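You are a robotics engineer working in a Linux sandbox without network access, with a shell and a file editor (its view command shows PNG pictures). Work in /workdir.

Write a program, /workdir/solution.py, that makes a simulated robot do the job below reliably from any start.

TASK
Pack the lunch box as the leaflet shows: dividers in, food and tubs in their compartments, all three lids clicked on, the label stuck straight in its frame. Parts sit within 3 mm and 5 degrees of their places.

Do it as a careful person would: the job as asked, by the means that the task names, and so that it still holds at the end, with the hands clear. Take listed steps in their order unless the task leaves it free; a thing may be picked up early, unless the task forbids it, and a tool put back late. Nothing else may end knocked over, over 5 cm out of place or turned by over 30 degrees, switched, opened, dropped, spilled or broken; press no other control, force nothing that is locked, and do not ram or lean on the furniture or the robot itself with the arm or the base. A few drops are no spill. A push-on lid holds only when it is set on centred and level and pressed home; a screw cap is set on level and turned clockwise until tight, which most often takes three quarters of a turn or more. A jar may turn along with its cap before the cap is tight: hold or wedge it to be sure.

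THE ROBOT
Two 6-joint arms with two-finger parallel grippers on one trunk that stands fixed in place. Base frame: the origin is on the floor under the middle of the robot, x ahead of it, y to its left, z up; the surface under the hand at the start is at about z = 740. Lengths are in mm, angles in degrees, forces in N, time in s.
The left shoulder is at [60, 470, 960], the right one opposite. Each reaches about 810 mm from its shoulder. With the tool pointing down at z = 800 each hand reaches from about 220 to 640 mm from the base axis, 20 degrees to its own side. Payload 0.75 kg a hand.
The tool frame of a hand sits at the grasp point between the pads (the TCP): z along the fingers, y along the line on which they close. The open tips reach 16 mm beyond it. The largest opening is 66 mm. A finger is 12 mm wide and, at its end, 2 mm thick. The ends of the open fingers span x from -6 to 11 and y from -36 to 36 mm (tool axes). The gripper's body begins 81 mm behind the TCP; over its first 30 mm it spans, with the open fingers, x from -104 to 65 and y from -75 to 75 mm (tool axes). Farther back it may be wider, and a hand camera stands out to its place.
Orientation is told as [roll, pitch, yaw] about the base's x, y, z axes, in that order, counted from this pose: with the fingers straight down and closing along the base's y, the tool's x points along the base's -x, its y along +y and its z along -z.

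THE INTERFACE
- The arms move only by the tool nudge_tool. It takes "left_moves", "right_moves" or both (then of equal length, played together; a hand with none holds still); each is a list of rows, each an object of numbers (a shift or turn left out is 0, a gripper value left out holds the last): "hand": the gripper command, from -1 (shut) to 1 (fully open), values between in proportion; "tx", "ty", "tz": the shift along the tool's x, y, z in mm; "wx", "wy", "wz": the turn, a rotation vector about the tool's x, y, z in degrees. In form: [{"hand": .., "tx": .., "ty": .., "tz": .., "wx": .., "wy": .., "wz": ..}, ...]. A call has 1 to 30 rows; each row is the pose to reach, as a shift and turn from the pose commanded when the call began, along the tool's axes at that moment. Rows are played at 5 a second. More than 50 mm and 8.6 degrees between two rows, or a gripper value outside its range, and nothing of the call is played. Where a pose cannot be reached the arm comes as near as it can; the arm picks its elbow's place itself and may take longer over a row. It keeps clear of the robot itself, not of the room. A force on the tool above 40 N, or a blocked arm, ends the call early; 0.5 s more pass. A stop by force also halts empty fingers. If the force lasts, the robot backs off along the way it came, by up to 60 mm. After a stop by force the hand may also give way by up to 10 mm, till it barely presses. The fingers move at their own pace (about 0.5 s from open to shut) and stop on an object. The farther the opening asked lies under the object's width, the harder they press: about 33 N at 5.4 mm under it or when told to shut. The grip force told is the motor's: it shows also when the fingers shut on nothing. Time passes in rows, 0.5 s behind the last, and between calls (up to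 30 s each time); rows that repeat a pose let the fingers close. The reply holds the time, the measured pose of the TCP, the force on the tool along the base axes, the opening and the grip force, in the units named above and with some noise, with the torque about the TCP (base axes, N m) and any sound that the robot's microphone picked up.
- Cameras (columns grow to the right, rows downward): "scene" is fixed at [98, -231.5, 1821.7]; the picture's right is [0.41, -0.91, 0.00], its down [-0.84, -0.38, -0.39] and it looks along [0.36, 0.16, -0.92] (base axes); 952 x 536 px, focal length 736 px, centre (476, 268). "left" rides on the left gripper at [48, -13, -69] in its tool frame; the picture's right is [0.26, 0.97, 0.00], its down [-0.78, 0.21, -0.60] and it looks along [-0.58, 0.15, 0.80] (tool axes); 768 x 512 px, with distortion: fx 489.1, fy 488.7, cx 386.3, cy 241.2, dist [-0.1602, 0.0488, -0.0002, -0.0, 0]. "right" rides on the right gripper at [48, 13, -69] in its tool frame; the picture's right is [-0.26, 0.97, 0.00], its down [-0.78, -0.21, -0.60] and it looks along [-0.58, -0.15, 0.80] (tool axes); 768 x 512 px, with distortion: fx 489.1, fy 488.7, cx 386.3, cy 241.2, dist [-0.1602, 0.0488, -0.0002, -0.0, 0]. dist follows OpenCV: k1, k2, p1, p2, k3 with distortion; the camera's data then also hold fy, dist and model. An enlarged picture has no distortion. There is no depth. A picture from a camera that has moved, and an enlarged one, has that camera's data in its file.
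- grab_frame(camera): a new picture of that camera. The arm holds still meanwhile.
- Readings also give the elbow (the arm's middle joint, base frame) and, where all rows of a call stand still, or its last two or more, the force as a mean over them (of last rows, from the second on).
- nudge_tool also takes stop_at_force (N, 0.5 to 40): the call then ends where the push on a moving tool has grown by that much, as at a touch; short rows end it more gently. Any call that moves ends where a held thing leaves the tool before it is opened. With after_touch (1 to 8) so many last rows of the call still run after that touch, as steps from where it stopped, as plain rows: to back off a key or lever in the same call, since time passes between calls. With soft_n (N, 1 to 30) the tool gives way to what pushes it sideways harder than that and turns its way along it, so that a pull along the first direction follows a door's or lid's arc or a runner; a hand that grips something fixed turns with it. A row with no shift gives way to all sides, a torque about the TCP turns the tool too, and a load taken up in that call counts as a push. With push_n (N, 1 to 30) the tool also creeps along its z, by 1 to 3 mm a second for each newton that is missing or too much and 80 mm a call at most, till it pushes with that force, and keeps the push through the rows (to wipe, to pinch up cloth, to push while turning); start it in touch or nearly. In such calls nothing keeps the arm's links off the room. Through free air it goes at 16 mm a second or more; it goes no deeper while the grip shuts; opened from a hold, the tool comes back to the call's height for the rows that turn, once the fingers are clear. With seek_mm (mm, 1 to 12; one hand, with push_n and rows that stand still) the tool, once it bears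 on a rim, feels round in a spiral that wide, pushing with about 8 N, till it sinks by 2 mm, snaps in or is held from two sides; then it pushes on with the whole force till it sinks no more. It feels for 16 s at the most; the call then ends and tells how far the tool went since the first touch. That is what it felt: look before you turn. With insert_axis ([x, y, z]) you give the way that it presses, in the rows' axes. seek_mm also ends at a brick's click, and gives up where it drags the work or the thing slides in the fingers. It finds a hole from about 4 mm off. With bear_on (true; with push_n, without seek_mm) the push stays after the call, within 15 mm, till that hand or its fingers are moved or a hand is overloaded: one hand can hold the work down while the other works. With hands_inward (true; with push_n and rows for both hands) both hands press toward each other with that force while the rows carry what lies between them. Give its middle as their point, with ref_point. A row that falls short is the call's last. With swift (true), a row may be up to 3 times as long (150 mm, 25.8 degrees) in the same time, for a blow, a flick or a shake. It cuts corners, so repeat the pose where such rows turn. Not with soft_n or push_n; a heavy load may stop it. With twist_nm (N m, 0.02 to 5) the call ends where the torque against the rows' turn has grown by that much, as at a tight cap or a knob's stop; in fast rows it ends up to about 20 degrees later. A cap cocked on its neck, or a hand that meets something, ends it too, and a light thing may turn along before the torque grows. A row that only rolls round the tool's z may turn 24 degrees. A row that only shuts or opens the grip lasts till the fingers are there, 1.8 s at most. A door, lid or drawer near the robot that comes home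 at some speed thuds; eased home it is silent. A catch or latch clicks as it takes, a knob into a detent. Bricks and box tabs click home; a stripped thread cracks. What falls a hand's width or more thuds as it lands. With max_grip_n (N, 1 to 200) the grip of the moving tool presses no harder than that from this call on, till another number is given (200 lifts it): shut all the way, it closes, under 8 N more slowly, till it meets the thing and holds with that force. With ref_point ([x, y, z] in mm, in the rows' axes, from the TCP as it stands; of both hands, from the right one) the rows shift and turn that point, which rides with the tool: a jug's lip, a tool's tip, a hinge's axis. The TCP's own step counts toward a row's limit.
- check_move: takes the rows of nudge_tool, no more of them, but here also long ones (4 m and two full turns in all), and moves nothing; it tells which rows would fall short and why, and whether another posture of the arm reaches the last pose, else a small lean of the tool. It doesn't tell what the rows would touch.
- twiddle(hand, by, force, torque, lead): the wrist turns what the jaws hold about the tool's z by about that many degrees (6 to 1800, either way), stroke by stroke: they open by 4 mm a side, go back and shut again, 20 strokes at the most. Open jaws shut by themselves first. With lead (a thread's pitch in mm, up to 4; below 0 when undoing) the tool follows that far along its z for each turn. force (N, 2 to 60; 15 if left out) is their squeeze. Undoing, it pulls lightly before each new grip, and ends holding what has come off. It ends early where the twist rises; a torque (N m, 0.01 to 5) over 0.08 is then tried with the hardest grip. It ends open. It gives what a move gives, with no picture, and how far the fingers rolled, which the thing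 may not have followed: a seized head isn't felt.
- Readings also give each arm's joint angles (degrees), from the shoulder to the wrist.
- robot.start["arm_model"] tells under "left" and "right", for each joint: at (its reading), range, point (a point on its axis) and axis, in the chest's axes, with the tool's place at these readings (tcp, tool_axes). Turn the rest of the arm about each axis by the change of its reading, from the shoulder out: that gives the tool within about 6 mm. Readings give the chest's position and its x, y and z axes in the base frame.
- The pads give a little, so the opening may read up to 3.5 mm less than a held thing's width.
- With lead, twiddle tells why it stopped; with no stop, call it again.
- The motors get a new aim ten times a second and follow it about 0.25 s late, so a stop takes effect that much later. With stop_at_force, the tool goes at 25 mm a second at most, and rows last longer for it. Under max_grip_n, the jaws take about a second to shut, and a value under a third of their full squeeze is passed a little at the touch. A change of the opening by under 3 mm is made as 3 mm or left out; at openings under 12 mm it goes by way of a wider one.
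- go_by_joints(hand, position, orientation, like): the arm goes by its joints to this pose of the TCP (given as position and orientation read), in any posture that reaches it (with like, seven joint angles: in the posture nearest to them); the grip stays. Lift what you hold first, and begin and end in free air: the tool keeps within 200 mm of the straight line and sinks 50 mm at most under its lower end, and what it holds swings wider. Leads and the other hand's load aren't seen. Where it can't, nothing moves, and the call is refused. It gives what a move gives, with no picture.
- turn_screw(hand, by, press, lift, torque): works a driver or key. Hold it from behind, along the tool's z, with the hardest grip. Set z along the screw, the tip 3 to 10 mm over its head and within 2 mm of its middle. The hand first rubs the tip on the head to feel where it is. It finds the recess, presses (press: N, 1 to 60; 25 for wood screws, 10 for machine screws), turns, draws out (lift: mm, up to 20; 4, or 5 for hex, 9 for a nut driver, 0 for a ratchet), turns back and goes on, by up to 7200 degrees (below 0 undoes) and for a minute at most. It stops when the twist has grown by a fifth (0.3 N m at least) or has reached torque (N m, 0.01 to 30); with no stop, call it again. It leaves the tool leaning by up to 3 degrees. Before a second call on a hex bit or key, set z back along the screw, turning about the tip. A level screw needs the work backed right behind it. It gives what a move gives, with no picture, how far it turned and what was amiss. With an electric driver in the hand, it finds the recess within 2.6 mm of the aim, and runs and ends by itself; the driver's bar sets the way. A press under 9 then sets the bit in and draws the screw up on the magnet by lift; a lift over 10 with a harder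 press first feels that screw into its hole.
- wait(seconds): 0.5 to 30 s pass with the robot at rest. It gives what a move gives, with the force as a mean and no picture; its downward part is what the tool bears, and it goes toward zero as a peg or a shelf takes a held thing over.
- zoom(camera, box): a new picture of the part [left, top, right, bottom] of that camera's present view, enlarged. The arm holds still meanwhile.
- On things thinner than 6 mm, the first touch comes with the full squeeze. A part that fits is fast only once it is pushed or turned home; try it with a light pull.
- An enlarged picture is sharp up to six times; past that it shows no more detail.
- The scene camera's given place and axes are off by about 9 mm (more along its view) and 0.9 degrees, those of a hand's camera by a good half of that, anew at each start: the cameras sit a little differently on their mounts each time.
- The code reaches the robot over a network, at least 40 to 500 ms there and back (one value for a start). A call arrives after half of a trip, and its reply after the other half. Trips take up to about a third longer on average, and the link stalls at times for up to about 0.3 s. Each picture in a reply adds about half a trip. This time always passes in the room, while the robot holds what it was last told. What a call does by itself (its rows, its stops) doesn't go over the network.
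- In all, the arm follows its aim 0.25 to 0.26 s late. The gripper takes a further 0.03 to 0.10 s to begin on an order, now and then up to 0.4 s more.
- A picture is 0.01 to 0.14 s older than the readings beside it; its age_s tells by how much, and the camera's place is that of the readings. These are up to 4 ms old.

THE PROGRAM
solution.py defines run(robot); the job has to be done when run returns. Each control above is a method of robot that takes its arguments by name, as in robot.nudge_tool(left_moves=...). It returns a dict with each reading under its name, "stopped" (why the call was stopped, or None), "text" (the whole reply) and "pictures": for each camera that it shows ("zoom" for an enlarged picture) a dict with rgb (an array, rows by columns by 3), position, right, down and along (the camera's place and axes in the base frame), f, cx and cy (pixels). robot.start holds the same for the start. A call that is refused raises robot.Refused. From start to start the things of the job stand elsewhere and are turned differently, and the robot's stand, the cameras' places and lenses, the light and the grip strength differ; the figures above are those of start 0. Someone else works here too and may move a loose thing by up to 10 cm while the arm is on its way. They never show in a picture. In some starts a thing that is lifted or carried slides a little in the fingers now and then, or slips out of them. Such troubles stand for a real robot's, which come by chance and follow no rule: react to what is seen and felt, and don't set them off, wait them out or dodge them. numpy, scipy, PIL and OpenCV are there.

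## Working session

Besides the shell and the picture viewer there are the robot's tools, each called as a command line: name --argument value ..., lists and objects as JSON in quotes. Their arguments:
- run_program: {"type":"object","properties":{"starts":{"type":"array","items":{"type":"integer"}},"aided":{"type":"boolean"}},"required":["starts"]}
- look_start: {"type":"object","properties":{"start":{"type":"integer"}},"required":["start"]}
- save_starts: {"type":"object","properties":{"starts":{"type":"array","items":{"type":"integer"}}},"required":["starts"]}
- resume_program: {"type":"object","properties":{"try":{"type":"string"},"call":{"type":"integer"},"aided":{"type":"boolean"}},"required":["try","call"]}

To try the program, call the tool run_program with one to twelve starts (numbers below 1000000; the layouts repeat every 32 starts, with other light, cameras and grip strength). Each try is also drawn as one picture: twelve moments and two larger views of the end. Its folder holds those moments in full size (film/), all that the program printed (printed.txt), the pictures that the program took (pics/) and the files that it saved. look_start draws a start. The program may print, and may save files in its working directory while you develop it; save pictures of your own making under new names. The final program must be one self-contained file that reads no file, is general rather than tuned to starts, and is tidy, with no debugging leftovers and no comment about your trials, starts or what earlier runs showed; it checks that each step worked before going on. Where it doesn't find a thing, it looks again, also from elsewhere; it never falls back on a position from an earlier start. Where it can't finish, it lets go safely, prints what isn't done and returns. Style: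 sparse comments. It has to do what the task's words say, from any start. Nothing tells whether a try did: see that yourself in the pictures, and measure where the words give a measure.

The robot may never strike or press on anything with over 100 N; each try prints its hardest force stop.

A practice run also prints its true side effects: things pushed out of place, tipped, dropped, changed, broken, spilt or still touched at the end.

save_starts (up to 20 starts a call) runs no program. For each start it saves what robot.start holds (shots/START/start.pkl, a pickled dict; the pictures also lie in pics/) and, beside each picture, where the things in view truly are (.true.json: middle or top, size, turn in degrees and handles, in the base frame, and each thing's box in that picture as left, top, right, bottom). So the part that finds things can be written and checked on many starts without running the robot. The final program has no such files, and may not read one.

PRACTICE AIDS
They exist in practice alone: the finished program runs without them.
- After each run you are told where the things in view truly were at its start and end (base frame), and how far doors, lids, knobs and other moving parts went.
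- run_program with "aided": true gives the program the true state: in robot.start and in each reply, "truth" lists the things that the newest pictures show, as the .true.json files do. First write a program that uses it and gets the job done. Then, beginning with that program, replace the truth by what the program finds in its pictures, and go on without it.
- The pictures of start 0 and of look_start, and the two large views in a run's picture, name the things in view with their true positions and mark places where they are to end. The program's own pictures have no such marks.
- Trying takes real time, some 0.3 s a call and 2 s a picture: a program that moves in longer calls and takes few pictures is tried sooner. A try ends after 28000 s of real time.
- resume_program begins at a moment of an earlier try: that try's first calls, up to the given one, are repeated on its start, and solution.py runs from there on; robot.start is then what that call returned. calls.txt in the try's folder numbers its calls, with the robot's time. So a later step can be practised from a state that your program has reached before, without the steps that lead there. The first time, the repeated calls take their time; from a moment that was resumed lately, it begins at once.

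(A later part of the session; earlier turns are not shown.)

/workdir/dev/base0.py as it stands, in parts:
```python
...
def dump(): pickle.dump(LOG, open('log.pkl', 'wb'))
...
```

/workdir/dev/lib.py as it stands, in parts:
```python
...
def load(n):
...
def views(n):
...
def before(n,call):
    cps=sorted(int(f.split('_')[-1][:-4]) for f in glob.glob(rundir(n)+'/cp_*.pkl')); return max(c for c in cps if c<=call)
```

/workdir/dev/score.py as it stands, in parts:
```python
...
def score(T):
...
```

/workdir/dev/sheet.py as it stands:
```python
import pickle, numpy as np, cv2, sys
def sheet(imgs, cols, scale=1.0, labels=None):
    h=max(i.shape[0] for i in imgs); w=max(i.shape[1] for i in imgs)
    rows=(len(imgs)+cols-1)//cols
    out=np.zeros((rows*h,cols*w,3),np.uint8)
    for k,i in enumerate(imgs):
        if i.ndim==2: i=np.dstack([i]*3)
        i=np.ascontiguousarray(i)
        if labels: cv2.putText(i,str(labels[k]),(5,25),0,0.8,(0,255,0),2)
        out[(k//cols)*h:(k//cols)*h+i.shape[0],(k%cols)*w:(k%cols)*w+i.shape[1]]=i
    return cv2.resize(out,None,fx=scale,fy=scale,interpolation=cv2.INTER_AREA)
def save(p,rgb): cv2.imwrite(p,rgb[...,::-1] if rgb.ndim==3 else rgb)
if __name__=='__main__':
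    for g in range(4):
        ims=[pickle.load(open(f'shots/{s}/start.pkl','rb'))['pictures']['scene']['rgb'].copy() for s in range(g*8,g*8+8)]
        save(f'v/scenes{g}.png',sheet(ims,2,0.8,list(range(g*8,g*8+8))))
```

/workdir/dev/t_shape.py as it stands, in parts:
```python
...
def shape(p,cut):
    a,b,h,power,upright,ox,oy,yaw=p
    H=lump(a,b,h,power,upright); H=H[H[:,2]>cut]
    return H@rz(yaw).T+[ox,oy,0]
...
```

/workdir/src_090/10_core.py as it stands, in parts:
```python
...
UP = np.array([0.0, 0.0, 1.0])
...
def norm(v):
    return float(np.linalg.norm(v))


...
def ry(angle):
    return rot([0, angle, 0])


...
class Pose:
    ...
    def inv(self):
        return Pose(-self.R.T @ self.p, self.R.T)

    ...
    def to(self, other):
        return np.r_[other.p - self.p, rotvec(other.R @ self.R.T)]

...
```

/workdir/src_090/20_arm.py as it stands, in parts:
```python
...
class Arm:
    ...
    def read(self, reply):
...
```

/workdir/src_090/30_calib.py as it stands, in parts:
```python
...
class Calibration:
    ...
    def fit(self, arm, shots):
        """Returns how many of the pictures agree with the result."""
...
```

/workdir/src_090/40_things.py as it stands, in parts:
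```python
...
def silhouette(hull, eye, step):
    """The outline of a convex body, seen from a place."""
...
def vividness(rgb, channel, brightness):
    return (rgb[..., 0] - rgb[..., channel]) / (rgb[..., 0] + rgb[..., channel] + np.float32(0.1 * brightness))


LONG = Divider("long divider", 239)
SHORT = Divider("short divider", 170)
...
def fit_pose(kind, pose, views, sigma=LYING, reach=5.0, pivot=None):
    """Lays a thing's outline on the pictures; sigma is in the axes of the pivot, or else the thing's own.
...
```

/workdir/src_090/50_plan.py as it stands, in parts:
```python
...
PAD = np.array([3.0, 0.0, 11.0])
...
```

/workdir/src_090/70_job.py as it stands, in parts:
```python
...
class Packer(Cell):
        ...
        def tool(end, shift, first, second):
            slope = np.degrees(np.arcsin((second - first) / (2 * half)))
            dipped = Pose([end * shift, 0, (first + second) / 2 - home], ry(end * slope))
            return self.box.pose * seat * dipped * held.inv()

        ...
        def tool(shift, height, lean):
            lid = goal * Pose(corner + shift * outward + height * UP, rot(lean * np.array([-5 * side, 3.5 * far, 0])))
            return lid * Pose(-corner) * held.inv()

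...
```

```bash
cd /workdir && cat > dev/t_piv2.py <<'E'
exec(open('/workdir/dev/lib.py').read())
import re
def dbg(*a): pass
A=pickle.load(open('/workdir/dev/piv.pkl','rb'))
VS={}
def boxoff(run,call):
    off=np.zeros(3)
    for l in open('/workdir/runs/%s/dev.txt'%run):
        m=re.match(r'\[(\d+)\]\s+sight box \[(.*?)\] (\S+) score.*\[\(\[(.*?)\], (\S+),',l)
        if m and int(m[1])<=call: off=(np.array(m[2].split(),float)-np.array(m[4].split(','),float))*[1,1,0]
    return off
first={}
for e in A:
    e['tool']=Pose(*e['tool']); e['held']=Pose(*e['held']); e['got']=Pose(*e['got'])
    t=min(e['truth'],key=lambda t:norm(np.array(t['centre'])-(e['tool']*e['held'])([0,0,20]))) if e['truth'] else None
    e['t']=t
    if t:
        e['c']=e['tool'].inv()(np.array(t['centre'])+boxoff(e['run'],e['call']))
if __name__=='__main__':
  for e in A:
    if e['t'] and e['run'] in ('090_start328','090_start334','072_start258','072_start102','073_start150'):
        print(e['run'],e['call'],e['kind'],'true centre in tool',e['c'],'held',e['held']([0,0,20]),'got',e['got']([0,0,20]),'tilt true',e['t']['tilt'],'got %.1f'%(e['tool']*e['got']).tilt,'in tool %.1f'%(180-e['got'].tilt))
E
python3 dev/t_piv2.py
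```

```text
090_start328 78 long divider true centre in tool [40.36  0.04 27.32] held [39.26  0.   27.73] got [39.26  0.   27.73] tilt true 0 got 0.6 in tool 20.0
090_start328 114 short divider true centre in tool [-16.1    0.27  33.89] held [-19.52  -0.    21.58] got [-19.52  -0.    21.58] tilt true 15 got 0.3 in tool 10.0
090_start328 125 short divider true centre in tool [-15.74   0.37  34.87] held [-20.03  -0.    21.67] got [-14.11  -0.    32.01] tilt true 16 got 15.2 in tool 25.7
090_start328 129 short divider true centre in tool [-15.49  -0.13  34.67] held [-19.52  -0.    21.58] got [-19.52  -0.    21.58] tilt true 17 got 0.1 in tool 10.0
090_start328 145 short divider true centre in tool [-14.64  -0.88  34.01] held [-5.05 -0.   19.03] got [-5.05 -0.   19.03] tilt true 17 got 0.4 in tool 10.0
090_start328 165 short divider true centre in tool [-23.74   0.1   19.95] held [-1.99 -0.   18.49] got [-3.79 -0.   16.91] tilt true 17 got 16.0 in tool 5.3
090_start328 169 short divider true centre in tool [-23.84  -0.14  17.02] held [-1.07 -0.   18.33] got [-3.43 -0.   16.39] tilt true 22 got 20.6 in tool 10.9
090_start328 185 short divider true centre in tool [-25.48  -0.02  13.05] held [ 4.43 -0.   17.91] got [ 3.26 -0.   18.05] tilt true 9 got 9.5 in tool 20.6
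090_start328 201 short divider true centre in tool [-24.55   0.2   12.35] held [ 3.26 -0.   18.05] got [ 3.26 -0.   18.05] tilt true 1 got 0.4 in tool 20.6
090_start334 76 long divider true centre in tool [40.98  0.61 28.44] held [40.33  0.   29.6 ] got [40.33  0.   29.6 ] tilt true 0 got 0.5 in tool 10.0
090_start334 110 short divider true centre in tool [22.26  0.56 25.82] held [22.66  0.   26.72] got [22.66  0.   26.72] tilt true 1 got 0.5 in tool 20.0
090_start334 155 short divider true centre in tool [-10.19   0.72  40.12] held [-19.47   0.    21.61] got [-19.47   0.    21.61] tilt true 23 got 0.6 in tool 20.0
090_start334 174 short divider true centre in tool [-13.54   1.34  38.16] held [-31.03   0.    25.81] got [-31.03   0.    25.81] tilt true 17 got 1.0 in tool 20.0
090_start334 178 short divider true centre in tool [-12.88   0.75  38.54] held [-19.47   0.    21.61] got [-19.47   0.    21.61] tilt true 18 got 0.1 in tool 20.0
090_start334 194 short divider true centre in tool [-13.03   0.02  38.  ] held [-19.47   0.    21.61] got [-9.25  0.   35.65] tilt true 18 got 17.5 in tool 37.6
073_start150 75 long divider true centre in tool [-32.9   -0.13  27.  ] held [-32.79  -0.    27.42] got [-32.79  -0.    27.42] tilt true 1 got 0.8 in tool 20.0
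073_start150 108 short divider true centre in tool [-20.15  -0.52  15.6 ] held [-20.01  -0.    16.79] got [-20.01  -0.    16.79] tilt true 1 got 0.9 in tool 10.0
073_start150 122 short divider true centre in tool [-18.78  -0.85  18.75] held [-23.48  -0.    17.41] got [-22.05  -0.    21.7 ] tilt true 9 got 9.1 in tool 19.5
073_start150 126 short divider true centre in tool [-18.8   -0.85  19.43] held [-27.89  -0.    18.18] got [-26.17  -0.    23.44] tilt true 10 got 9.9 in tool 20.0
073_start150 164 short divider true centre in tool [-21.15   0.15  12.3 ] held [-21.26   0.    13.05] got [-21.26   0.    13.05] tilt true 0 got 0.6 in tool 0.0
072_start102 82 long divider true centre in tool [ 3.    0.77 18.37] held [ 3.19  0.   18.27] got [ 3.19  0.   18.27] tilt true 1 got 1.1 in tool 0.0
072_start102 129 short divider true centre in tool [28.22  0.91 18.38] held [28.13 -0.   18.46] got [28.13 -0.   18.46] tilt true 0 got 0.3 in tool 0.0
072_start102 174 short divider true centre in tool [27.57  0.36 30.74] held [27.26 -0.   17.55] got [26.51 -0.   19.89] tilt true 5 got 5.9 in tool 5.6
072_start102 188 short divider true centre in tool [27.01 -0.06 30.81] held [27.75 -0.   20.01] got [27.75 -0.   20.01] tilt true 0 got 0.5 in tool 5.6
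072_start102 192 short divider true centre in tool [27.15  0.47 30.78] held [26.51 -0.   19.89] got [26.51 -0.   19.89] tilt true 1 got 0.3 in tool 5.6
072_start102 203 short divider true centre in tool [29.73 -0.02 26.48] held [28.14 -0.   20.05] got [28.63 -0.   18.57] tilt true 11 got 3.5 in tool 2.3
072_start102 207 short divider true centre in tool [30.41  1.41 26.58] held [26.51 -0.   19.89] got [27.48 -0.   16.7 ] tilt true 11 got 7.5 in tool 2.0
072_start102 223 short divider true centre in tool [31.75  0.67 22.63] held [30.52 -0.   16.59] got [30.96 -0.   13.63] tilt true 8 got 5.6 in tool 8.1
072_start102 227 short divider true centre in tool [32.11  0.29 22.52] held [27.48 -0.   16.7 ] got [28.1  -0.   12.29] tilt true 10 got 10.0 in tool 12.2
072_start102 243 short divider true centre in tool [31.59  0.56 21.55] held [28.7  -0.   12.16] got [28.59 -0.   13.58] tilt true 0 got 4.3 in tool 9.0
072_start102 247 short divider true centre in tool [31.45 -0.14 21.85] held [28.1  -0.   12.29] got [28.01 -0.   13.48] tilt true 1 got 2.6 in tool 9.4
072_start102 261 short divider true centre in tool [33.75  0.42 18.63] held [29.73 -0.   13.19] got [29.72 -0.    8.63] tilt true 10 got 9.5 in tool 19.2
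072_start102 265 short divider true centre in tool [33.45  0.58 16.38] held [28.01 -0.   13.48] got [27.96 -0.    8.1 ] tilt true 15 got 12.5 in tool 21.7
072_start102 285 short divider true centre in tool [32.69  0.12 18.59] held [28.38 -0.    7.94] got [28.55 -0.   10.19] tilt true 6 got 7.0 in tool 16.7
072_start258 86 long divider true centre in tool [-35.95  -0.58  25.78] held [-35.91  -0.    26.27] got [-35.91  -0.    26.27] tilt true 1 got 1.0 in tool 10.0
072_start258 118 short divider true centre in tool [-16.5    0.6   35.83] held [-20.83  -0.    17.92] got [-17.7   -0.    24.67] tilt true 20 got 17.0 in tool 17.3
072_start258 139 short divider true centre in tool [-17.3   -0.48  34.94] held [-21.2    0.    25.76] got [-21.2    0.    25.76] tilt true 0 got 1.0 in tool 17.3
072_start258 143 short divider true centre in tool [-17.03   0.59  35.06] held [-17.7   -0.    24.67] got [-17.7   -0.    24.67] tilt true 1 got 0.0 in tool 17.3
072_start258 155 short divider true centre in tool [-22.99   0.06  27.48] held [-19.33  -0.    25.18] got [-22.31  -0.    18.68] tilt true 16 got 16.0 in tool 1.7
072_start258 159 short divider true centre in tool [-25.68   0.38  23.81] held [-17.7   -0.    24.67] got [-21.28  -0.    16.1 ] tilt true 23 got 21.3 in tool 4.3
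072_start258 173 short divider true centre in tool [-24.95  -0.13  24.33] held [-24.9    0.    15.82] got [-24.9    0.    15.82] tilt true 1 got 0.6 in tool 4.3
072_start258 177 short divider true centre in tool [-24.4   -0.03  24.56] held [-25.28   0.    15.8 ] got [-25.28   0.    15.8 ] tilt true 1 got 0.4 in tool 4.3
072_start258 192 short divider true centre in tool [-25.58  -0.57  24.26] held [-24.15   0.    15.88] got [-24.15   0.    15.88] tilt true 1 got 0.3 in tool 4.3
072_start258 196 short divider true centre in tool [-25.18   0.04  24.37] held [-25.28   0.    15.8 ] got [-25.28   0.    15.8 ] tilt true 1 got 0.2 in tool 4.3
072_start258 211 short divider true centre in tool [-24.99  -0.21  24.34] held [-24.47   0.    15.86] got [-24.47   0.    15.86] tilt true 1 got 0.5 in tool 4.3
072_start258 215 short divider true centre in tool [-25.05  -0.55  24.66] held [-25.28   0.    15.8 ] got [-25.28   0.    15.8 ] tilt true 1 got 0.2 in tool 4.3
072_start258 235 short divider true centre in tool [-23.79  -0.15  24.61] held [-23.69   0.    15.92] got [-23.92   0.    14.48] tilt true 1 got 3.4 in tool 7.4
```

```bash
cd /workdir && cat > dev/t_piv3.py <<'E'
__name__='x'
exec(open('/workdir/dev/t_piv2.py').read())
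class Held(Kind):
    def image(self, rgb, brightness):
        return vividness(rgb, 1, brightness) / self.contrast
class Held2(Held):
    def outline(self, pose, eye):
        e=silhouette(self.hull, pose.inv()(eye), 1.5)
        return e
class Held3(Held):
    def outline(self, pose, eye):
        e=silhouette(self.hull, pose.inv()(eye), 1.5)
        return e[:, e[0,:,2]>5]
def variants(k):
    return [k, Held2('h',k.hull,contrast=0.3), Held3('h',k.hull,contrast=0.3)]
def pivoted(tool, kind, held, view):
    def slipped(angle, drop):
        return Pose(PAD, ry(angle)) * Pose(-PAD) * held * Pose(-drop * UP)
    def slip(pose):
        seen = tool.inv() * pose
        return np.array([held.to(seen)[4], seen.inv()(PAD)[2] - held.inv()(PAD)[2]])
    sigma = [1.5, 0.2, 8, 0.15, 8, 0.15]
    fits = [fit_pose(kind, tool * slipped(angle, drop), [view], sigma, 3.0, tool * Pose(PAD))
            for drop in (0, 9) for angle in (0, -7, 7, -14, 14, -21, 21,-28,28)]
    pose, fitting, visible = max(fits, key=lambda fit: fit[1] * fit[2] - 0.0003 * np.abs(slip(fit[0])).sum())
    a,d=slip(pose)
    return slipped(a,d),a,d,fitting,visible
nom={}; last=None; R=[]
for e in A:
    if not e['t']: continue
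    if e['run'] not in VS: VS={e['run']:views(e['run'])}
    V=VS[e['run']]; v=V[e['call']]; v.pose=Pose(*e['cam'])
    cp=before(e['run'],e['call']); held=nom.setdefault((e['run'],cp),e['held'])
    k=LONG if 'long' in e['kind'] else SHORT
    row=[]
    for kk in variants(k):
        h,a,d,f,vis=pivoted(e['tool'],kk,held,v)
        row.append([a,d,f,vis,*(h([0,0,20])-e['c'])[[0,2]],(e['tool']*h).tilt-e['t']['tilt']])
    row=np.array(row); R.append((e['run'],e['call'],row))
    if np.abs(row[:,5]).max()>3 or np.abs(row[:,6]).max()>2.2 or np.abs(row[:,0]).max()>5: print(e['run'],e['call'],k.name[0],' | '.join('%5.1f %4.1f f%.2f v%.2f e %4.1f %4.1f %4.1f'%tuple(r) for r in row),flush=True)
pickle.dump(R,open('/tmp/piv3.pkl','wb'))
X=np.array([r[2] for r in R])
for i in range(X.shape[1]): print(i,'z',np.percentile(np.abs(X[:,i,5]),[50,90,97,100]),'tilt',np.percentile(np.abs(X[:,i,6]),[50,90,97,100]),'fit',np.percentile(X[:,i,2],[0,3,10,50]))
E
time python3 dev/t_piv3.py
```

```text
090_start328 114 s  15.3  5.5 f0.48 v0.12 e  2.5 -1.7  0.4 |  15.6  6.0 f0.26 v0.18 e  2.8 -1.2  0.7 |  15.6  6.0 f0.67 v0.12 e  2.8 -1.2  0.7
090_start328 125 s  15.5  4.9 f0.48 v0.12 e  2.0 -3.3 -1.0 |  15.7  5.2 f0.31 v0.17 e  2.2 -2.9 -0.7 |  15.7  5.2 f0.79 v0.11 e  2.2 -2.9 -0.7
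090_start328 129 s  17.6  5.6 f0.45 v0.12 e  2.8 -1.8  0.5 |  17.9  6.1 f0.23 v0.18 e  3.1 -1.3  0.8 |  17.9  6.1 f0.60 v0.12 e  3.1 -1.3  0.8
090_start328 145 s  17.9  5.9 f0.50 v0.13 e  2.2 -0.8  0.5 |  18.3  6.4 f0.30 v0.18 e  2.6 -0.3  0.9 |  17.9  6.2 f0.79 v0.12 e  2.4 -0.6  0.5
090_start328 165 s -15.1  3.8 f0.74 v0.11 e  1.9 -0.8 -1.2 | -18.9  2.6 f0.33 v0.14 e  1.6 -3.6  2.6 | -17.4  3.5 f0.61 v0.11 e  1.6 -2.1  1.1
090_start328 169 s -21.6  3.7 f0.70 v0.11 e  1.3 -0.8 -0.7 | -20.4  5.4 f0.35 v0.14 e  1.1  1.3 -2.0 | -20.4  5.4 f0.68 v0.11 e  1.1  1.3 -2.0
090_start328 185 s -30.2  3.4 f1.00 v0.11 e  2.5 -1.0  0.1 | -29.8  4.1 f0.45 v0.15 e  2.3 -0.2 -0.2 | -29.8  4.1 f0.90 v0.11 e  2.3 -0.2 -0.2
090_start328 201 s -30.3  3.3 f1.00 v0.11 e  1.6 -0.5 -0.4 | -30.1  4.0 f0.50 v0.15 e  1.4  0.3 -0.1 | -30.1  4.0 f1.00 v0.11 e  1.4  0.3 -0.1
090_start334 155 s  22.3 10.2 f0.27 v0.15 e  3.3 -3.2 -0.5 |  22.4 10.3 f0.09 v0.28 e  3.4 -3.2 -0.5 |  22.4 10.3 f0.29 v0.15 e  3.4 -3.2 -0.5
090_start334 174 s  17.0  9.1 f0.59 v0.15 e  3.7 -3.2 -0.5 |  17.6  9.6 f0.15 v0.23 e  4.2 -2.7  0.0 |  17.6  9.6 f0.47 v0.13 e  4.2 -2.7  0.0
090_start334 178 s  17.4  9.9 f0.48 v0.15 e  3.6 -2.9 -0.6 |  17.4 10.0 f0.28 v0.21 e  3.7 -2.8 -0.5 |  17.4 10.0 f0.75 v0.14 e  3.7 -2.8 -0.5
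090_start334 194 s  17.6  9.8 f0.52 v0.15 e  3.8 -2.4 -0.5 |  17.9 10.1 f0.15 v0.24 e  4.1 -2.0 -0.1 |  17.2  9.6 f0.29 v0.15 e  3.5 -2.6 -0.8
080_start421 142 s  -2.1  3.4 f1.00 v0.09 e -0.9  1.4 -2.5 |  -2.1  3.4 f0.51 v0.12 e -0.9  1.4 -2.5 |  -2.1  3.4 f0.95 v0.10 e -0.9  1.4 -2.5
076_start172 79 l  -3.7 -1.5 f1.00 v0.06 e -1.2 -1.4  3.5 |  -0.1  0.2 f0.50 v0.09 e -1.1  0.4  0.3 |  -0.1  0.2 f0.95 v0.07 e -1.1  0.4  0.3
076_start203 169 s   0.3  0.9 f0.78 v0.30 e  0.3  1.2  0.2 |   1.5  3.4 f0.70 v0.27 e -0.2  3.2  1.0 |   1.4  3.4 f0.88 v0.33 e -0.2  3.1  0.9
075_start158 127 s   3.1  1.8 f1.00 v0.09 e  0.4  0.7  2.6 |   0.0  0.6 f0.53 v0.12 e  0.2  0.9  0.5 |   0.0  0.6 f1.00 v0.09 e  0.2  0.9  0.5
075_start166 76 l   0.1 -2.9 f0.80 v0.07 e  0.6 -3.1 -0.2 |  -0.1 -2.4 f0.41 v0.10 e  0.6 -2.6 -0.3 |   1.0 -1.9 f0.75 v0.09 e  0.6 -2.1  0.5
073_start150 122 s   9.6 -1.6 f0.73 v0.09 e -0.5  0.3  0.2 |   9.8 -1.3 f0.41 v0.12 e -0.3  0.7  0.4 |   9.8 -1.3 f0.86 v0.09 e -0.3  0.7  0.4
073_start150 126 s   9.5 -1.7 f0.53 v0.09 e -0.5 -0.5 -0.6 |   9.9 -1.3 f0.29 v0.12 e -0.3 -0.0 -0.3 |   9.9 -1.3 f0.62 v0.09 e -0.3 -0.0 -0.3
073_start151 75 l  -8.8 -3.3 f0.83 v0.06 e -0.2 -2.9  7.6 |  -0.5  0.8 f0.39 v0.10 e  0.5  1.1 -0.3 |  -0.5  0.8 f0.74 v0.07 e  0.5  1.1 -0.3
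073_start152 111 s   0.2  0.0 f0.93 v0.08 e  0.8  0.4 -0.3 |  -3.4 -1.1 f0.45 v0.11 e  0.8 -2.2  2.8 |   0.7  0.6 f0.86 v0.09 e  0.8  1.2 -0.3
072_start102 174 s  -4.5 13.2 f1.00 v0.11 e -2.0  1.9 -0.2 |  -2.7 14.2 f0.53 v0.15 e -1.3  2.2 -2.0 |  -5.6 13.5 f1.05 v0.12 e -2.4  2.5  0.9
072_start102 188 s  -3.4 12.2 f1.00 v0.11 e -0.9  0.4  1.8 |   1.0 13.2 f0.43 v0.16 e  0.6 -0.5  6.2 |  -4.6 12.0 f0.68 v0.15 e -1.3  0.6  0.7
072_start102 192 s  -6.3 12.4 f0.96 v0.12 e -2.1  1.7 -0.5 |  -2.2 14.5 f0.51 v0.15 e -0.7  2.2  2.7 |   0.1 15.3 f0.95 v0.12 e  0.2  2.1  5.0
072_start102 203 s   4.5 12.2 f0.95 v0.12 e -1.1  1.3 -0.7 |   7.6 13.6 f0.51 v0.16 e -0.0  1.3  2.4 |   7.6 13.5 f0.96 v0.12 e -0.0  1.2  2.4
072_start102 207 s   2.3 11.8 f0.95 v0.12 e -2.4  1.8 -3.2 |   4.9 13.2 f0.48 v0.15 e -1.5  2.1 -0.6 |   4.9 13.2 f0.95 v0.12 e -1.5  2.1 -0.6
072_start102 223 s  12.2 12.5 f1.00 v0.11 e -1.0  1.9  1.7 |  13.2 13.3 f0.48 v0.16 e -0.6  2.1  2.7 |  13.3 13.3 f0.96 v0.12 e -0.6  2.1  2.7
072_start102 227 s  14.4 11.1 f1.00 v0.12 e -1.2 -0.5  2.3 |  15.1 11.8 f0.50 v0.16 e -0.9 -0.1  3.0 |  15.6 12.0 f1.00 v0.12 e -0.8 -0.2  3.5
072_start102 243 s  13.2 10.6 f1.00 v0.11 e -1.1  0.6  0.7 |  16.9 12.5 f0.34 v0.16 e  0.2  0.6  3.8 |  17.0 12.5 f0.70 v0.12 e  0.2  0.6  3.8
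072_start102 247 s  14.2 11.1 f1.00 v0.10 e -0.6  0.3  1.1 |  14.3 11.4 f0.50 v0.16 e -0.5  0.5  1.3 |  14.3 11.4 f1.00 v0.12 e -0.5  0.5  1.3
072_start102 261 s  22.9 11.6 f1.00 v0.11 e -1.3 -0.3  3.2 |  22.6 11.7 f0.46 v0.17 e -1.3 -0.1  2.9 |  22.6 11.7 f0.96 v0.12 e -1.3 -0.1  2.9
072_start102 265 s  26.3 11.4 f1.00 v0.12 e -0.8 -0.1  2.0 |  26.8 11.9 f0.49 v0.18 e -0.5  0.2  2.5 |  26.7 11.9 f1.00 v0.13 e -0.5  0.2  2.5
072_start102 285 s  21.0 11.3 f0.95 v0.11 e -0.6  0.4 -3.3 |  19.7 11.3 f0.47 v0.16 e -0.9  1.0 -2.0 |  19.8 11.2 f0.96 v0.12 e -0.8  0.9 -2.2
072_start115 108 l   0.0  0.0 f0.00 v0.07 e 74.3 -12.1 -0.1 |   0.0  0.0 f0.00 v0.09 e 74.3 -12.1 -0.1 |   0.0  0.0 f0.00 v0.07 e 74.3 -12.1 -0.1
072_start115 126 l  -0.0  0.0 f0.00 v0.07 e 74.1 -12.1  0.3 |  -0.0  0.0 f0.00 v0.09 e 74.1 -12.1  0.3 |  -0.0  0.0 f0.00 v0.07 e 74.1 -12.1  0.3
072_start115 145 l  -0.0  0.0 f0.00 v0.07 e 75.6 -8.1 -2.8 |  -0.0  0.0 f0.00 v0.09 e 75.6 -8.1 -2.8 |  -0.0  0.0 f0.00 v0.07 e 75.6 -8.1 -2.8
072_start115 162 l  -0.0  0.0 f0.00 v0.07 e 75.7 -8.1 -1.6 |  -0.0  0.0 f0.00 v0.09 e 75.7 -8.1 -1.6 |  -0.0  0.0 f0.00 v0.07 e 75.7 -8.1 -1.6
072_start115 179 l  -0.0 -0.0 f0.00 v0.07 e 75.9 -7.3 -2.9 |  -0.0 -0.0 f0.00 v0.09 e 75.9 -7.3 -2.9 |  -0.0 -0.0 f0.00 v0.07 e 75.9 -7.3 -2.9
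072_start115 197 l  -0.0  0.0 f0.00 v0.07 e 75.9 -7.6 -2.9 |  -0.0  0.0 f0.00 v0.09 e 75.9 -7.6 -2.9 |  -0.0  0.0 f0.00 v0.07 e 75.9 -7.6 -2.9
072_start203 100 l   2.5  5.7 f0.92 v0.23 e -0.4  4.7  2.4 |   2.9  5.7 f0.80 v0.25 e -0.2  4.4  2.8 |   3.0  5.1 f1.01 v0.31 e  0.1  3.8  3.0
072_start203 193 s  -0.3  0.7 f0.80 v0.26 e  2.6  3.2 -0.3 |   1.4  2.8 f0.73 v0.27 e  2.5  4.7 -0.0 |   0.8  2.6 f0.93 v0.32 e  2.3  4.6 -0.6
072_start235 75 l  -0.5  0.9 f1.00 v0.07 e  1.1  0.7 -2.6 |   0.2  1.5 f0.51 v0.09 e  1.2  0.8 -2.4 |   0.2  1.5 f1.00 v0.07 e  1.2  0.8 -2.4
072_start235 128 s  -1.7  0.9 f1.00 v0.10 e  2.7  3.1  0.6 |  -0.2  0.9 f0.50 v0.12 e  3.1  2.6 -0.1 |  -0.2  0.9 f0.95 v0.10 e  3.1  2.6 -0.1
072_start258 118 s  22.7  9.6 f0.75 v0.12 e  3.9 -0.4  2.5 |  22.2  9.6 f0.49 v0.15 e  3.7 -0.5  1.9 |  21.6  9.4 f1.00 v0.12 e  3.4 -0.9  1.3
072_start258 139 s  19.0  9.0 f1.00 v0.12 e  3.0 -1.1  1.0 |  19.1  9.3 f0.44 v0.16 e  3.1 -0.8  1.1 |  19.1  9.3 f1.00 v0.12 e  3.1 -0.8  1.1
072_start258 143 s  20.7  9.1 f0.63 v0.11 e  3.4 -0.7  2.5 |  21.2  9.4 f0.29 v0.16 e  3.7 -0.2  3.0 |  21.2  9.5 f0.60 v0.12 e  3.7 -0.2  3.0
072_start258 159 s  -3.3  8.1 f0.83 v0.10 e  4.0  0.8 -2.7 |  -2.0  9.2 f0.26 v0.14 e  4.3  2.4 -4.0 |  -2.3  9.1 f0.53 v0.11 e  4.2  2.2 -3.7
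072_start258 173 s  -0.5  8.5 f1.00 v0.10 e  4.0  1.9  2.4 |  -0.7  8.6 f0.49 v0.14 e  3.9  1.9  2.2 |  -0.7  8.6 f1.00 v0.11 e  3.9  1.9  2.2
072_start258 177 s  -2.9  7.7 f1.00 v0.10 e  2.9 -0.1  0.7 |  -1.1  8.9 f0.49 v0.14 e  3.3  1.8  2.5 |  -1.1  8.9 f1.00 v0.11 e  3.3  1.8  2.5
072_start258 235 s  -5.3  7.6 f1.00 v0.10 e  1.7 -1.3  0.4 |  -3.7  8.5 f0.49 v0.13 e  2.0  0.3 -0.6 |  -3.7  8.5 f1.00 v0.11 e  2.0  0.3 -0.6
0 z [ 0.68  1.91  3.45 12.12] tilt [0.43 1.66 2.85 7.59] fit [0.   0.34 0.63 1.  ]
1 z [ 0.68  2.16  4.44 12.12] tilt [0.43 1.99 2.88 6.23] fit [0.   0.14 0.29 0.5 ]
2 z [ 0.68  2.09  3.9  12.12] tilt [0.45 1.84 2.9  5.01] fit [0.   0.29 0.69 0.95]
real	3m32.629s
user	3m28.236s
sys	0m1.169s
```

```bash
cd /workdir && cat src/20_arm.py | sed -n 60,275p; cat src/50_plan.py | sed -n 60,203p
```

```text
        elbow = bend + self.crook
        M = (rz(swing) @ ry(shoulder + elbow)).T @ pose.R
        options = []
        for s in (1, -1):
            roll = bearing(s * M[:2, 2])
            pitch = s * np.degrees(np.arccos(np.clip(M[2, 2], -1, 1)))
            spin = bearing(((rz(roll) @ ry(pitch)).T @ M)[:, 0])
            options.append(np.array([self.sense * swing, shoulder, elbow, self.sense * roll, pitch, self.sense * spin]))
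        return min(options, key=lambda q: abs(wrap(q[3] - near[3]))), spare

    def forward(self, q):
        return self.base * self.told(q + self.offset)

    def apart(self, first, second):
        return norm(self.forward(first).p - self.forward(second).p)

    def joints(self, pose, near=None, spare=8.0, margin=4.0):
        """Joint angles for a pose, or None where it is out of reach."""
        q, left = self.told_joints(self.base.inv() * pose, np.zeros(6) if near is None else near)
        q = q - self.offset
        inside = (q > self.limits[:, 0] + margin) & (q < self.limits[:, 1] - margin)
        return q if left >= spare and inside.all() else None

    def read(self, reply):
        roll, pitch, yaw = reply[self.side + "_orientation"]
        pose = Pose(reply[self.side + "_position"], rz(yaw) @ ry(pitch) @ rx(roll) @ DOWNWARD)
        angles = np.array(reply[self.side + "_joint angles"], float)[JOINTS]
        self.q = self.told_joints(pose, angles)[0] if abs(angles[4]) > 8 else angles
        self.width = reply[self.side + "_width"]
        self.snaps += "snap" in str(reply.get("heard"))
        self.reply = reply

    @property
    def pose(self):
        return self.forward(self.q)

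    def play_at(self, q):
        """The shoulder's friction grows with its load."""
        wrist = self.upper * np.sin(np.radians(q[1] + self.crook)) + self.fore * np.sin(np.radians(q[1] + q[2]))
        return self.play * [1, 0.2 + 0.8 * abs(wrist) / 450, 1, 1, 1, 1]

    def send(self, commands, gap=None, **options):
        """Plays joint commands as rows. Returns whether all were played."""
        if gap is not None:
            self.gap = gap
        steps, last = [], self.command
        for command in commands:
            change = self.told(last).to(self.told(command))
            n = int(max(norm(change[:3]) / 45, norm(change[3:]) / 8)) + 1
            steps += [last + (command - last) * k / n for k in range(1, n + 1)]
            last = command
        over = next((k for k, q in enumerate(steps) if q[4] * self.command[4] < 0), None)
        if over is None:
            return self.play_rows(steps, gap, options)
        bent = [k for k, q in enumerate(steps) if abs(q[4]) > 8]
        before = max([k for k in bent if k < over], default=-1)
        after = min([k for k in bent if k >= over], default=len(steps) - 1)
        return (self.play_rows(steps[:before + 1], gap, options) and self.flip_wrist(steps[before + 1:after + 1])
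                and self.send(steps[after + 1:], gap, **options))

    def flip_wrist(self, steps):
        """Passes the stretched wrist, where rows don't say which way it shall bend."""
        q, pose = steps[-1], self.told(steps[-1])
        M = pose.R @ DOWNWARD
        angles = np.degrees([np.arctan2(M[2, 1], M[2, 2]), -np.arcsin(M[2, 0]), np.arctan2(M[1, 0], M[0, 0])])
        try:
            self.read(self.robot.go_by_joints(hand=self.side, position=pose.p.tolist(), orientation=angles.tolist(),
                                              like=np.insert(q, 2, 0.0).tolist()))
        except self.robot.Refused:
            self.play_rows(steps, None, {})
        done = not self.reply["stopped"] and np.abs(self.q - q).max() < 20
        self.command = q.copy() if done else self.q.copy()
        return done

    def play_rows(self, steps, gap, options):
        for first in range(0, len(steps), 30):
            base, rows = self.told(self.command).inv(), []
            for command in steps[first:first + 30]:
                step = base * self.told(command)
                row = dict(zip(("tx", "ty", "tz", "wx", "wy", "wz"), map(float, np.r_[step.p, rotvec(step.R)])))
                rows.append(row if gap is None else dict(row, hand=float(np.clip(2 * gap / OPENING - 1, -1, 1))))
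            reply = self.robot.nudge_tool(**{self.side + "_moves": rows}, **options)
            self.read(reply)
            if reply["stopped"] or "out of reach" in reply["text"]:
                self.command = self.q.copy()
                return False
            self.command = self.sent = steps[first:first + 30][-1].copy()
        return True

    def track(self, path, gap=None, free=True, **options):
        """Follows joint angles, leading each joint by its play. In free air the readings correct that lead."""
        lead, last, commands = self.command - self.q, self.q, []
        lead = np.clip(lead, -self.play_at(last), self.play_at(last))
        for q in path:
            lead = lead + (np.sign(q - last) * LEAD * self.play_at(q) - lead) * np.minimum(1, np.abs(q - last) / 0.06)
            commands.append(q + lead)
            last = q
        start = self.q
        done = self.send(commands, gap, **options)
        if done and free:
            play, lag = self.play_at(self.q), self.command - self.q
            sliding = (np.abs(self.q - start) > 0.1) & (np.abs(lead) > 0.9 * LEAD * play)
            self.command = self.q + np.where(sliding, (lag + lead) / 2, np.clip(lag, -1.2 * play, 1.2 * play))
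        return done

    def line(self, goal, speed=120.0, near=None):
        """Joint angles along a straight line, from here or from the posture near, easing in and out."""
        path, near = [], self.q if near is None else near
        start = self.forward(near)
        change = start.to(goal)
        for part in eased(max(norm(change[:3]) / speed, norm(change[3:]) / (speed / 4))):
            near = self.joints(start.nudged(change * part), near, 0.5 if part > 0.999 else -3.0, 0.0)
            if near is None:
                raise OutOfReach(self)
            path.append(near)
        return path

    def go(self, *goals, speed=120.0, gap=None, **options):
        path = []
        for goal in goals:
            path += self.line(goal, speed, path[-1] if path else None)
        return self.track(path, gap, **options)

    def arc(self, start, end, tuck, lift):
        """Joint angles along a way by the joints. Midway the arm is drawn in by a share and lifted by some degrees."""
        def postures(parts):
            q, bow = start + np.outer(parts, end - start), np.sin(np.pi * parts).clip(0)[:, None]
            change = tuck * bow * (RESTS[0] - q)[:, 1:3] - bow ** 0.6 * [lift, 0]
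            return np.clip(q + change @ [[0, 1, 0, 0, -1, 0], [0, 0, 1, 0, -1, 0]], *self.limits.T)

        parts = (1 - np.cos(np.linspace(0, np.pi, 21))) / 2
        marks = postures(parts)
        shifts = np.linalg.norm(np.diff([self.forward(q).p for q in marks], axis=0), axis=1)
        times = np.cumsum([0, *np.maximum(shifts / 220, np.abs(np.diff(marks, axis=0)).max(1) / 38)])
        return list(postures(np.interp(eased(max(times[-1], lift / 8)) * times[-1], times, parts)))

    def settle(self, goal, within=0.8, point=(0, 0, 0), height=1.2, turn=0.8, patience=10):
        """Corrects in free air until a point of the tool is where the goal has it; the demands ease with each try.

        Joints that have arrived are left in the middle of their play, where they keep still.
        """
        target = self.joints(goal, self.q, 0.5, 0.0)
        if target is None:
            raise OutOfReach(self)
        stuck = np.zeros(6)
        for k in range(patience + 9):
            start, play, at = self.q, self.play_at(self.q), self.pose(point)
            error, slack = goal(point) - at, 1 + 0.07 * k + 0.2 * max(0, k - patience)
            if max(norm(error[:2]) / within, abs(error[2]) / height, norm(self.pose.to(goal)[3:]) / turn) <= slack:
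                return
            J = np.column_stack([(self.forward(start + step)(point) - at) / 0.01 for step in 0.01 * np.eye(6)])
            miss = target - start
            miss[3:] *= np.abs(miss[3:]) > 0.6 * turn
            rest = error - J @ miss
            miss[:3] += np.linalg.solve(J[:, :3].T @ J[:, :3] + 2 * np.eye(3), J[:, :3].T @ rest)
            effect = np.linalg.norm(J * np.array([1 / within, 1 / within, 1 / height])[:, None], axis=0)
            sense = np.sign(miss) * (np.abs(miss) * np.maximum(effect, 1 / turn) > 0.4)
            lead = np.maximum(sense * (self.command - start) + 0.25 * play * (stuck == sense), 0.6 * play)
            if not self.send([start + 0.8 * miss * np.abs(sense) + sense * np.minimum(lead, 2.2 * play)]):
                raise Mishap("the %s hand was stopped" % self.side)
            stuck = sense * (sense * (self.q - start) < 0.3 * np.abs(miss))

    def rest(self, goal, within, point, height, turn, patience):
        """Settles and lets the joints go slack, unless that keeps moving the tool off again."""
        for attempt in range(4):
            self.settle(goal, within, point, height, turn, patience)
            before = self.pose(point)
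            if attempt < 3:
                self.relax()
            error = goal(point) - self.pose(point)
            if norm(self.pose(point) - before) < 1 or max(norm(error[:2]) / within, abs(error[2]) / height) < 1.5:
                return

    def pressing(self, q, point, force):
        """The command under which a point of the tool, held up in the posture q, pushes down with this force."""
        lever = np.array([self.forward(q)(point)[2] - self.forward(q + step)(point)[2] for step in 0.01 * np.eye(6)])
        lever = np.degrees(lever / 0.01) / 1000
        return q + force * lever / STIFFNESS + self.play_at(q) * np.clip(lever / 0.03, -1, 1)

    def feel_play(self):
        """Measures the joints' play by moving them to and fro."""
        home, lags = self.command.copy(), []
        for sense in (1, -1, 1):
            goal = home + sense * 2.0 * np.array([1, -1, 1, 1, -1, 1])
            self.send([self.command + (goal - self.command) * part for part in np.linspace(0.1, 1, 10)])
            lags.append(self.command - self.q)
        first = (lags[0] + lags[2]) / 2
        felt = np.abs(first - lags[1]) / 2 / (self.play_at(self.q) / self.play)
        self.play = np.clip((felt + PLAY) / 2, 0.6 * PLAY, 1.3 * PLAY)
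        self.command = self.command - (first + lags[1]) / 2

    def set_gap(self, gap, force=200.0, slack=True):
        """Opens or shuts the fingers. Unless its joints go slack first, the arm creeps on toward its command."""
        if slack:
            self.relax()
        self.send([self.command], gap, max_grip_n=force)
        return self.width

    def relax(self):
        self.send([self.q.copy()])

    def picture(self):
        picture = self.robot.grab_frame(camera=self.side)["pictures"][self.side]
        if abs(self.q[4]) > 8:
            self.q = self.told_joints(told_pose(picture) * self.told_mount.inv(), self.q)[0]
        return picture


def eased(seconds):
    """Parts of a way, one a row, for a move that would take this long at its top speed."""
    if seconds <= 0.2:
        return np.array([1.0]) if seconds < 0.05 else np.array([0.7, 1.0])
    ramp = [0.3, 0.65] if seconds > 0.6 else [0.5]
    tail = [0.7, 0.42, 0.2, 0.07] if seconds > 0.6 else [0.5, 0.15]
    steps = np.array(ramp + [1.0] * max(0, int(np.ceil(5 * seconds - sum(ramp) - sum(tail)))) + tail)
    return np.cumsum(steps) / steps.sum()
def walls(pose, a, b, height, thickness):
    return ([Solid(pose * Pose([s * (a - thickness / 2), 0, 0]), thickness / 2, b, height) for s in (1, -1)]
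            + [Solid(pose * Pose([0, s * (b - thickness / 2), 0]), a, thickness / 2, height) for s in (1, -1)])


def clearance(poses, points, solids, most=30.0):
    """For each pose, how near its points come to any of the solids."""
    cloud = np.array([pose(points) for pose in poses])
    least = np.full(len(poses), most)
    for solid in solids:
        extent = np.abs(solid.pose.R) @ solid.half + most
        low = cloud[..., 2].min(0) < solid.pose.p[2] + extent[2]
        if low.any():
            near = (np.abs(cloud[:, low, :2] - solid.pose.p[:2]) < extent[:2]).all(-1).any(1)
            least[near] = np.minimum(least[near], solid.distance(cloud[near][:, low]).min(1))
    return least


def elbow_room(kind, poses, solids):
    """The same for a rounded thing, and below zero by how deep it would be inside them."""
    radius = (kind.half[1] + kind.height / 2) / 2
    core = kind.hull[::4] * [*(1 - radius / kind.half), 0] + UP * kind.height / 2
    return clearance(poses, core, solids) - radius


@functools.lru_cache(None)
def grasps(kind):
    """Tool poses in the thing's axes, each as (cost, on taking it, once it hangs in the fingers)."""
    spots, rolls, pitches = [(0, 0, 0, 0), (1.5, 0, 3, 0), (4, 0, 5.5, 0)], [0], range(-40, 41, 10)
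    upright = kind in (LONG, SHORT)
    if kind in (TUB_LID, CAPPED_TUB, RADISH, SAUCE):
        spots, pitches = spots[:1 if kind.rough > 1 else 3], [*pitches, -35, 35, -45, 45]
    elif upright:
        spots = [(abs(x) / 25, x, 0, 0) for x in ((0, -40, 40) if kind is LONG else (-24, 24))]
        rolls, pitches = [0, -4, 4, -8, 8, -13, 13, -18, 18, -24, 24, -30, 30], range(-30, 31, 10)
    elif kind is BIG_LID:
        spots, pitches = [(0, x, 0, 90) for x in HANDLES], range(-30, 31, 10)
    elif kind.rough > 1.5:
        rolls, pitches = [0, -12, 12, -20, 20, -23, 23] if kind.round else [0, -6, 6], [*pitches, -5, 5]
    options = []
    for (cost, x, z, yaw), pitch, roll in itertools.product(spots, pitches, rolls):
        if abs(roll) * z > 100:
            continue
        if upright:
            rise = abs(roll) / 5 + min(5, abs(roll) / 2.6)
        else:
            rise = abs(roll) / 9 + min(abs(pitch) / 14, 2.1) * (kind is TUB_LID)
        taking = standing(x, 0, kind.hold + z + rise, yaw) * Pose(R=rx(roll) @ ry(pitch) @ DOWNWARD) * Pose(-PAD)
        hanging = standing(x, 0, kind.hold) * Pose(R=ry(pitch) @ DOWNWARD) * Pose(-PAD) if upright else taking
        cost += (pitch / 15) ** 2 + abs(pitch) / 20 + abs(roll) * (1 if upright else (1 + z) / 8)
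        options.append((cost, taking, hanging))
    return sorted(options, key=lambda entry: entry[0])


def turns(kind, pose):
    return [pose * Pose(R=rz(angle)) for angle in range(0, 360, 15 if kind.round else 180)]


def reach_cost(arm, tool, rise):
    """What speaks against a posture, and its joint angles; None where the tool can't be there and rise from it."""
    span = max(norm(tool.up(z)([0, 0, -arm.hand]) - arm.shoulder) for z in (0, rise))
    spare = arm.upper + arm.fore - span
    q = arm.joints(tool, None, 4, np.array([8, 1, 8, 8, 8, 8])) if 4 < spare < 385 else None
    if q is None or q[4] < 10:
        return None
    stretch = max(0, 14 - spare) ** 2 / 8 + max(0, 30 - spare) ** 2 / 120 + max(0, 70 - spare) / 25
    return stretch + max(0, 16 - q[4]) / 4 + (q[5] / 140) ** 4 + (q[3] / 60) ** 2, q


def stances(arm, poses, grasp, points, solids, soft):
    """The poses of a thing at which this grasp is possible, as (cost, pose, joint angles)."""
    options = [(pose, reach_cost(arm, pose * grasp, TABLE + 65 - pose.p[2])) for pose in poses]
    options = [(pose, *found) for pose, found in options if found]
    if not options:
        return []
    tools = [pose * grasp for pose, _, _ in options]
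    room, far = clearance(tools, points, solids, 8.0), clearance(tools, points, soft, 15.0)
    return [(cost + 0.5 * max(0, 5 - r) ** 2 + (15 - f) / 10, pose, q)
            for (pose, cost, q), r, f in zip(options, room, far) if r > -0.7]


class Plan:
    """One arm takes a thing and sets it down at the pose end. The tool's poses are in the thing's axes."""

    def __init__(self, cost, arm, taking, hanging, end, gap):
        self.cost, self.arm, self.taking, self.hanging, self.end, self.gap = cost, arm, taking, hanging, end, gap


def grip_width(kind):
    """The opening at which the fingers touch a thing."""
    return 14.0 if kind is BIG_LID else min(2 * kind.half[1], kind.width + 3.5 - (kind.rough > 1.5))


def best_plan(arms, kind, start, end, solids, soft, margins=(7, 4.5), dislike=None):
    """The cheapest way to bring a thing from start to end; margins are each finger's play as it is taken."""
    best, narrow = None, hand_points(min(OPENING, grip_width(kind) + 2))
    near = norm(start.p - end.p) < 15
    for (cost, taking, hanging), arm in itertools.product(grasps(kind), arms):
        if best and cost > best.cost:
            break
        ends = [entry for entry in stances(arm, turns(kind, end), hanging, narrow, solids, soft)
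                if not best or cost + entry[0] < best.cost]
        lean = 180 - hanging.tilt
        for extra, margin in enumerate(margins if ends else ()):
            gap = min(OPENING, grip_width(kind) + 2 * margin)
            low = max(0, 3.2 - taking(hand_points(gap))[:, 2].min())
            starts = stances(arm, turns(kind, start), taking, np.vstack([hand_points(gap), narrow]), solids, soft)
            for (a, first, p), (b, last, q) in itertools.product(starts, ends):
                total = cost + 1.5 * extra + 2 * low ** 2 + a + b + abs(p[5] - q[5]) / 120 * (1 + lean / 8)
                total += (dislike(arm, q) if dislike else 0) + 4 * (near and abs(p[5] - q[5]) > 12)
                if not best or total < best.cost:
                    turn = start.inv() * first
                    total += 3 * (kind in (CROQUETTE, RIB) and abs(wrap(last.yaw - turn.yaw - end.yaw)) > 90)
                    if not best or total < best.cost:
                        best = Plan(total, arm, turn * taking, turn * hanging, last * turn.inv(), gap)
            if starts and not low and min(entry[0] for entry in starts) < 1.5:
                break
    return best


def rolling_plan(arms, kind, start, foot, solids, soft):
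    """Rolls a round thing on its spot until its foot points down, or as far that way as a hand can."""
    best, gap = None, grip_width(kind) + 16
    points = np.vstack([hand_points(gap), hand_points(grip_width(kind))])
    starts = [standing(*start.p, bearing(foot) + turn) for turn in (0, -15, 15)]

    def options(arm, flip, poses, sense, height):
        for pitch in (0, 15, 25, 33, 40, 46, 52):
            grasp = Pose(UP * height, ry(sense * pitch) @ rz(flip) @ DOWNWARD) * Pose(-PAD)
            if grasp(points[points[:, 2] < -30])[:, 2].min() > 16:
                yield from ((*entry, grasp) for entry in stances(arm, poses, grasp, points, solids, soft))

    def lean(way):
        return np.degrees(np.arccos(np.clip(-way[2], -1, 1)))

    for arm, flip in itertools.product(arms, (0, 180)):
        for (a, first, p, taking), (b, last, q, hanging) in itertools.product(
                options(arm, flip, starts, -1, kind.hold), options(arm, flip, turns(kind, start), 1, kind.half[0])):
            rest = lean((last * hanging).R @ (first * taking).R.T @ foot)
            cost = a + b + np.abs(p - q).max() / 60 + rest / 2
            if rest < max(28, lean(foot) - 60) and (not best or cost < best.cost):
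                turn = start.inv() * first
                best = Plan(cost, arm, turn * taking, turn * hanging, last * turn.inv(), gap)
    return best
```

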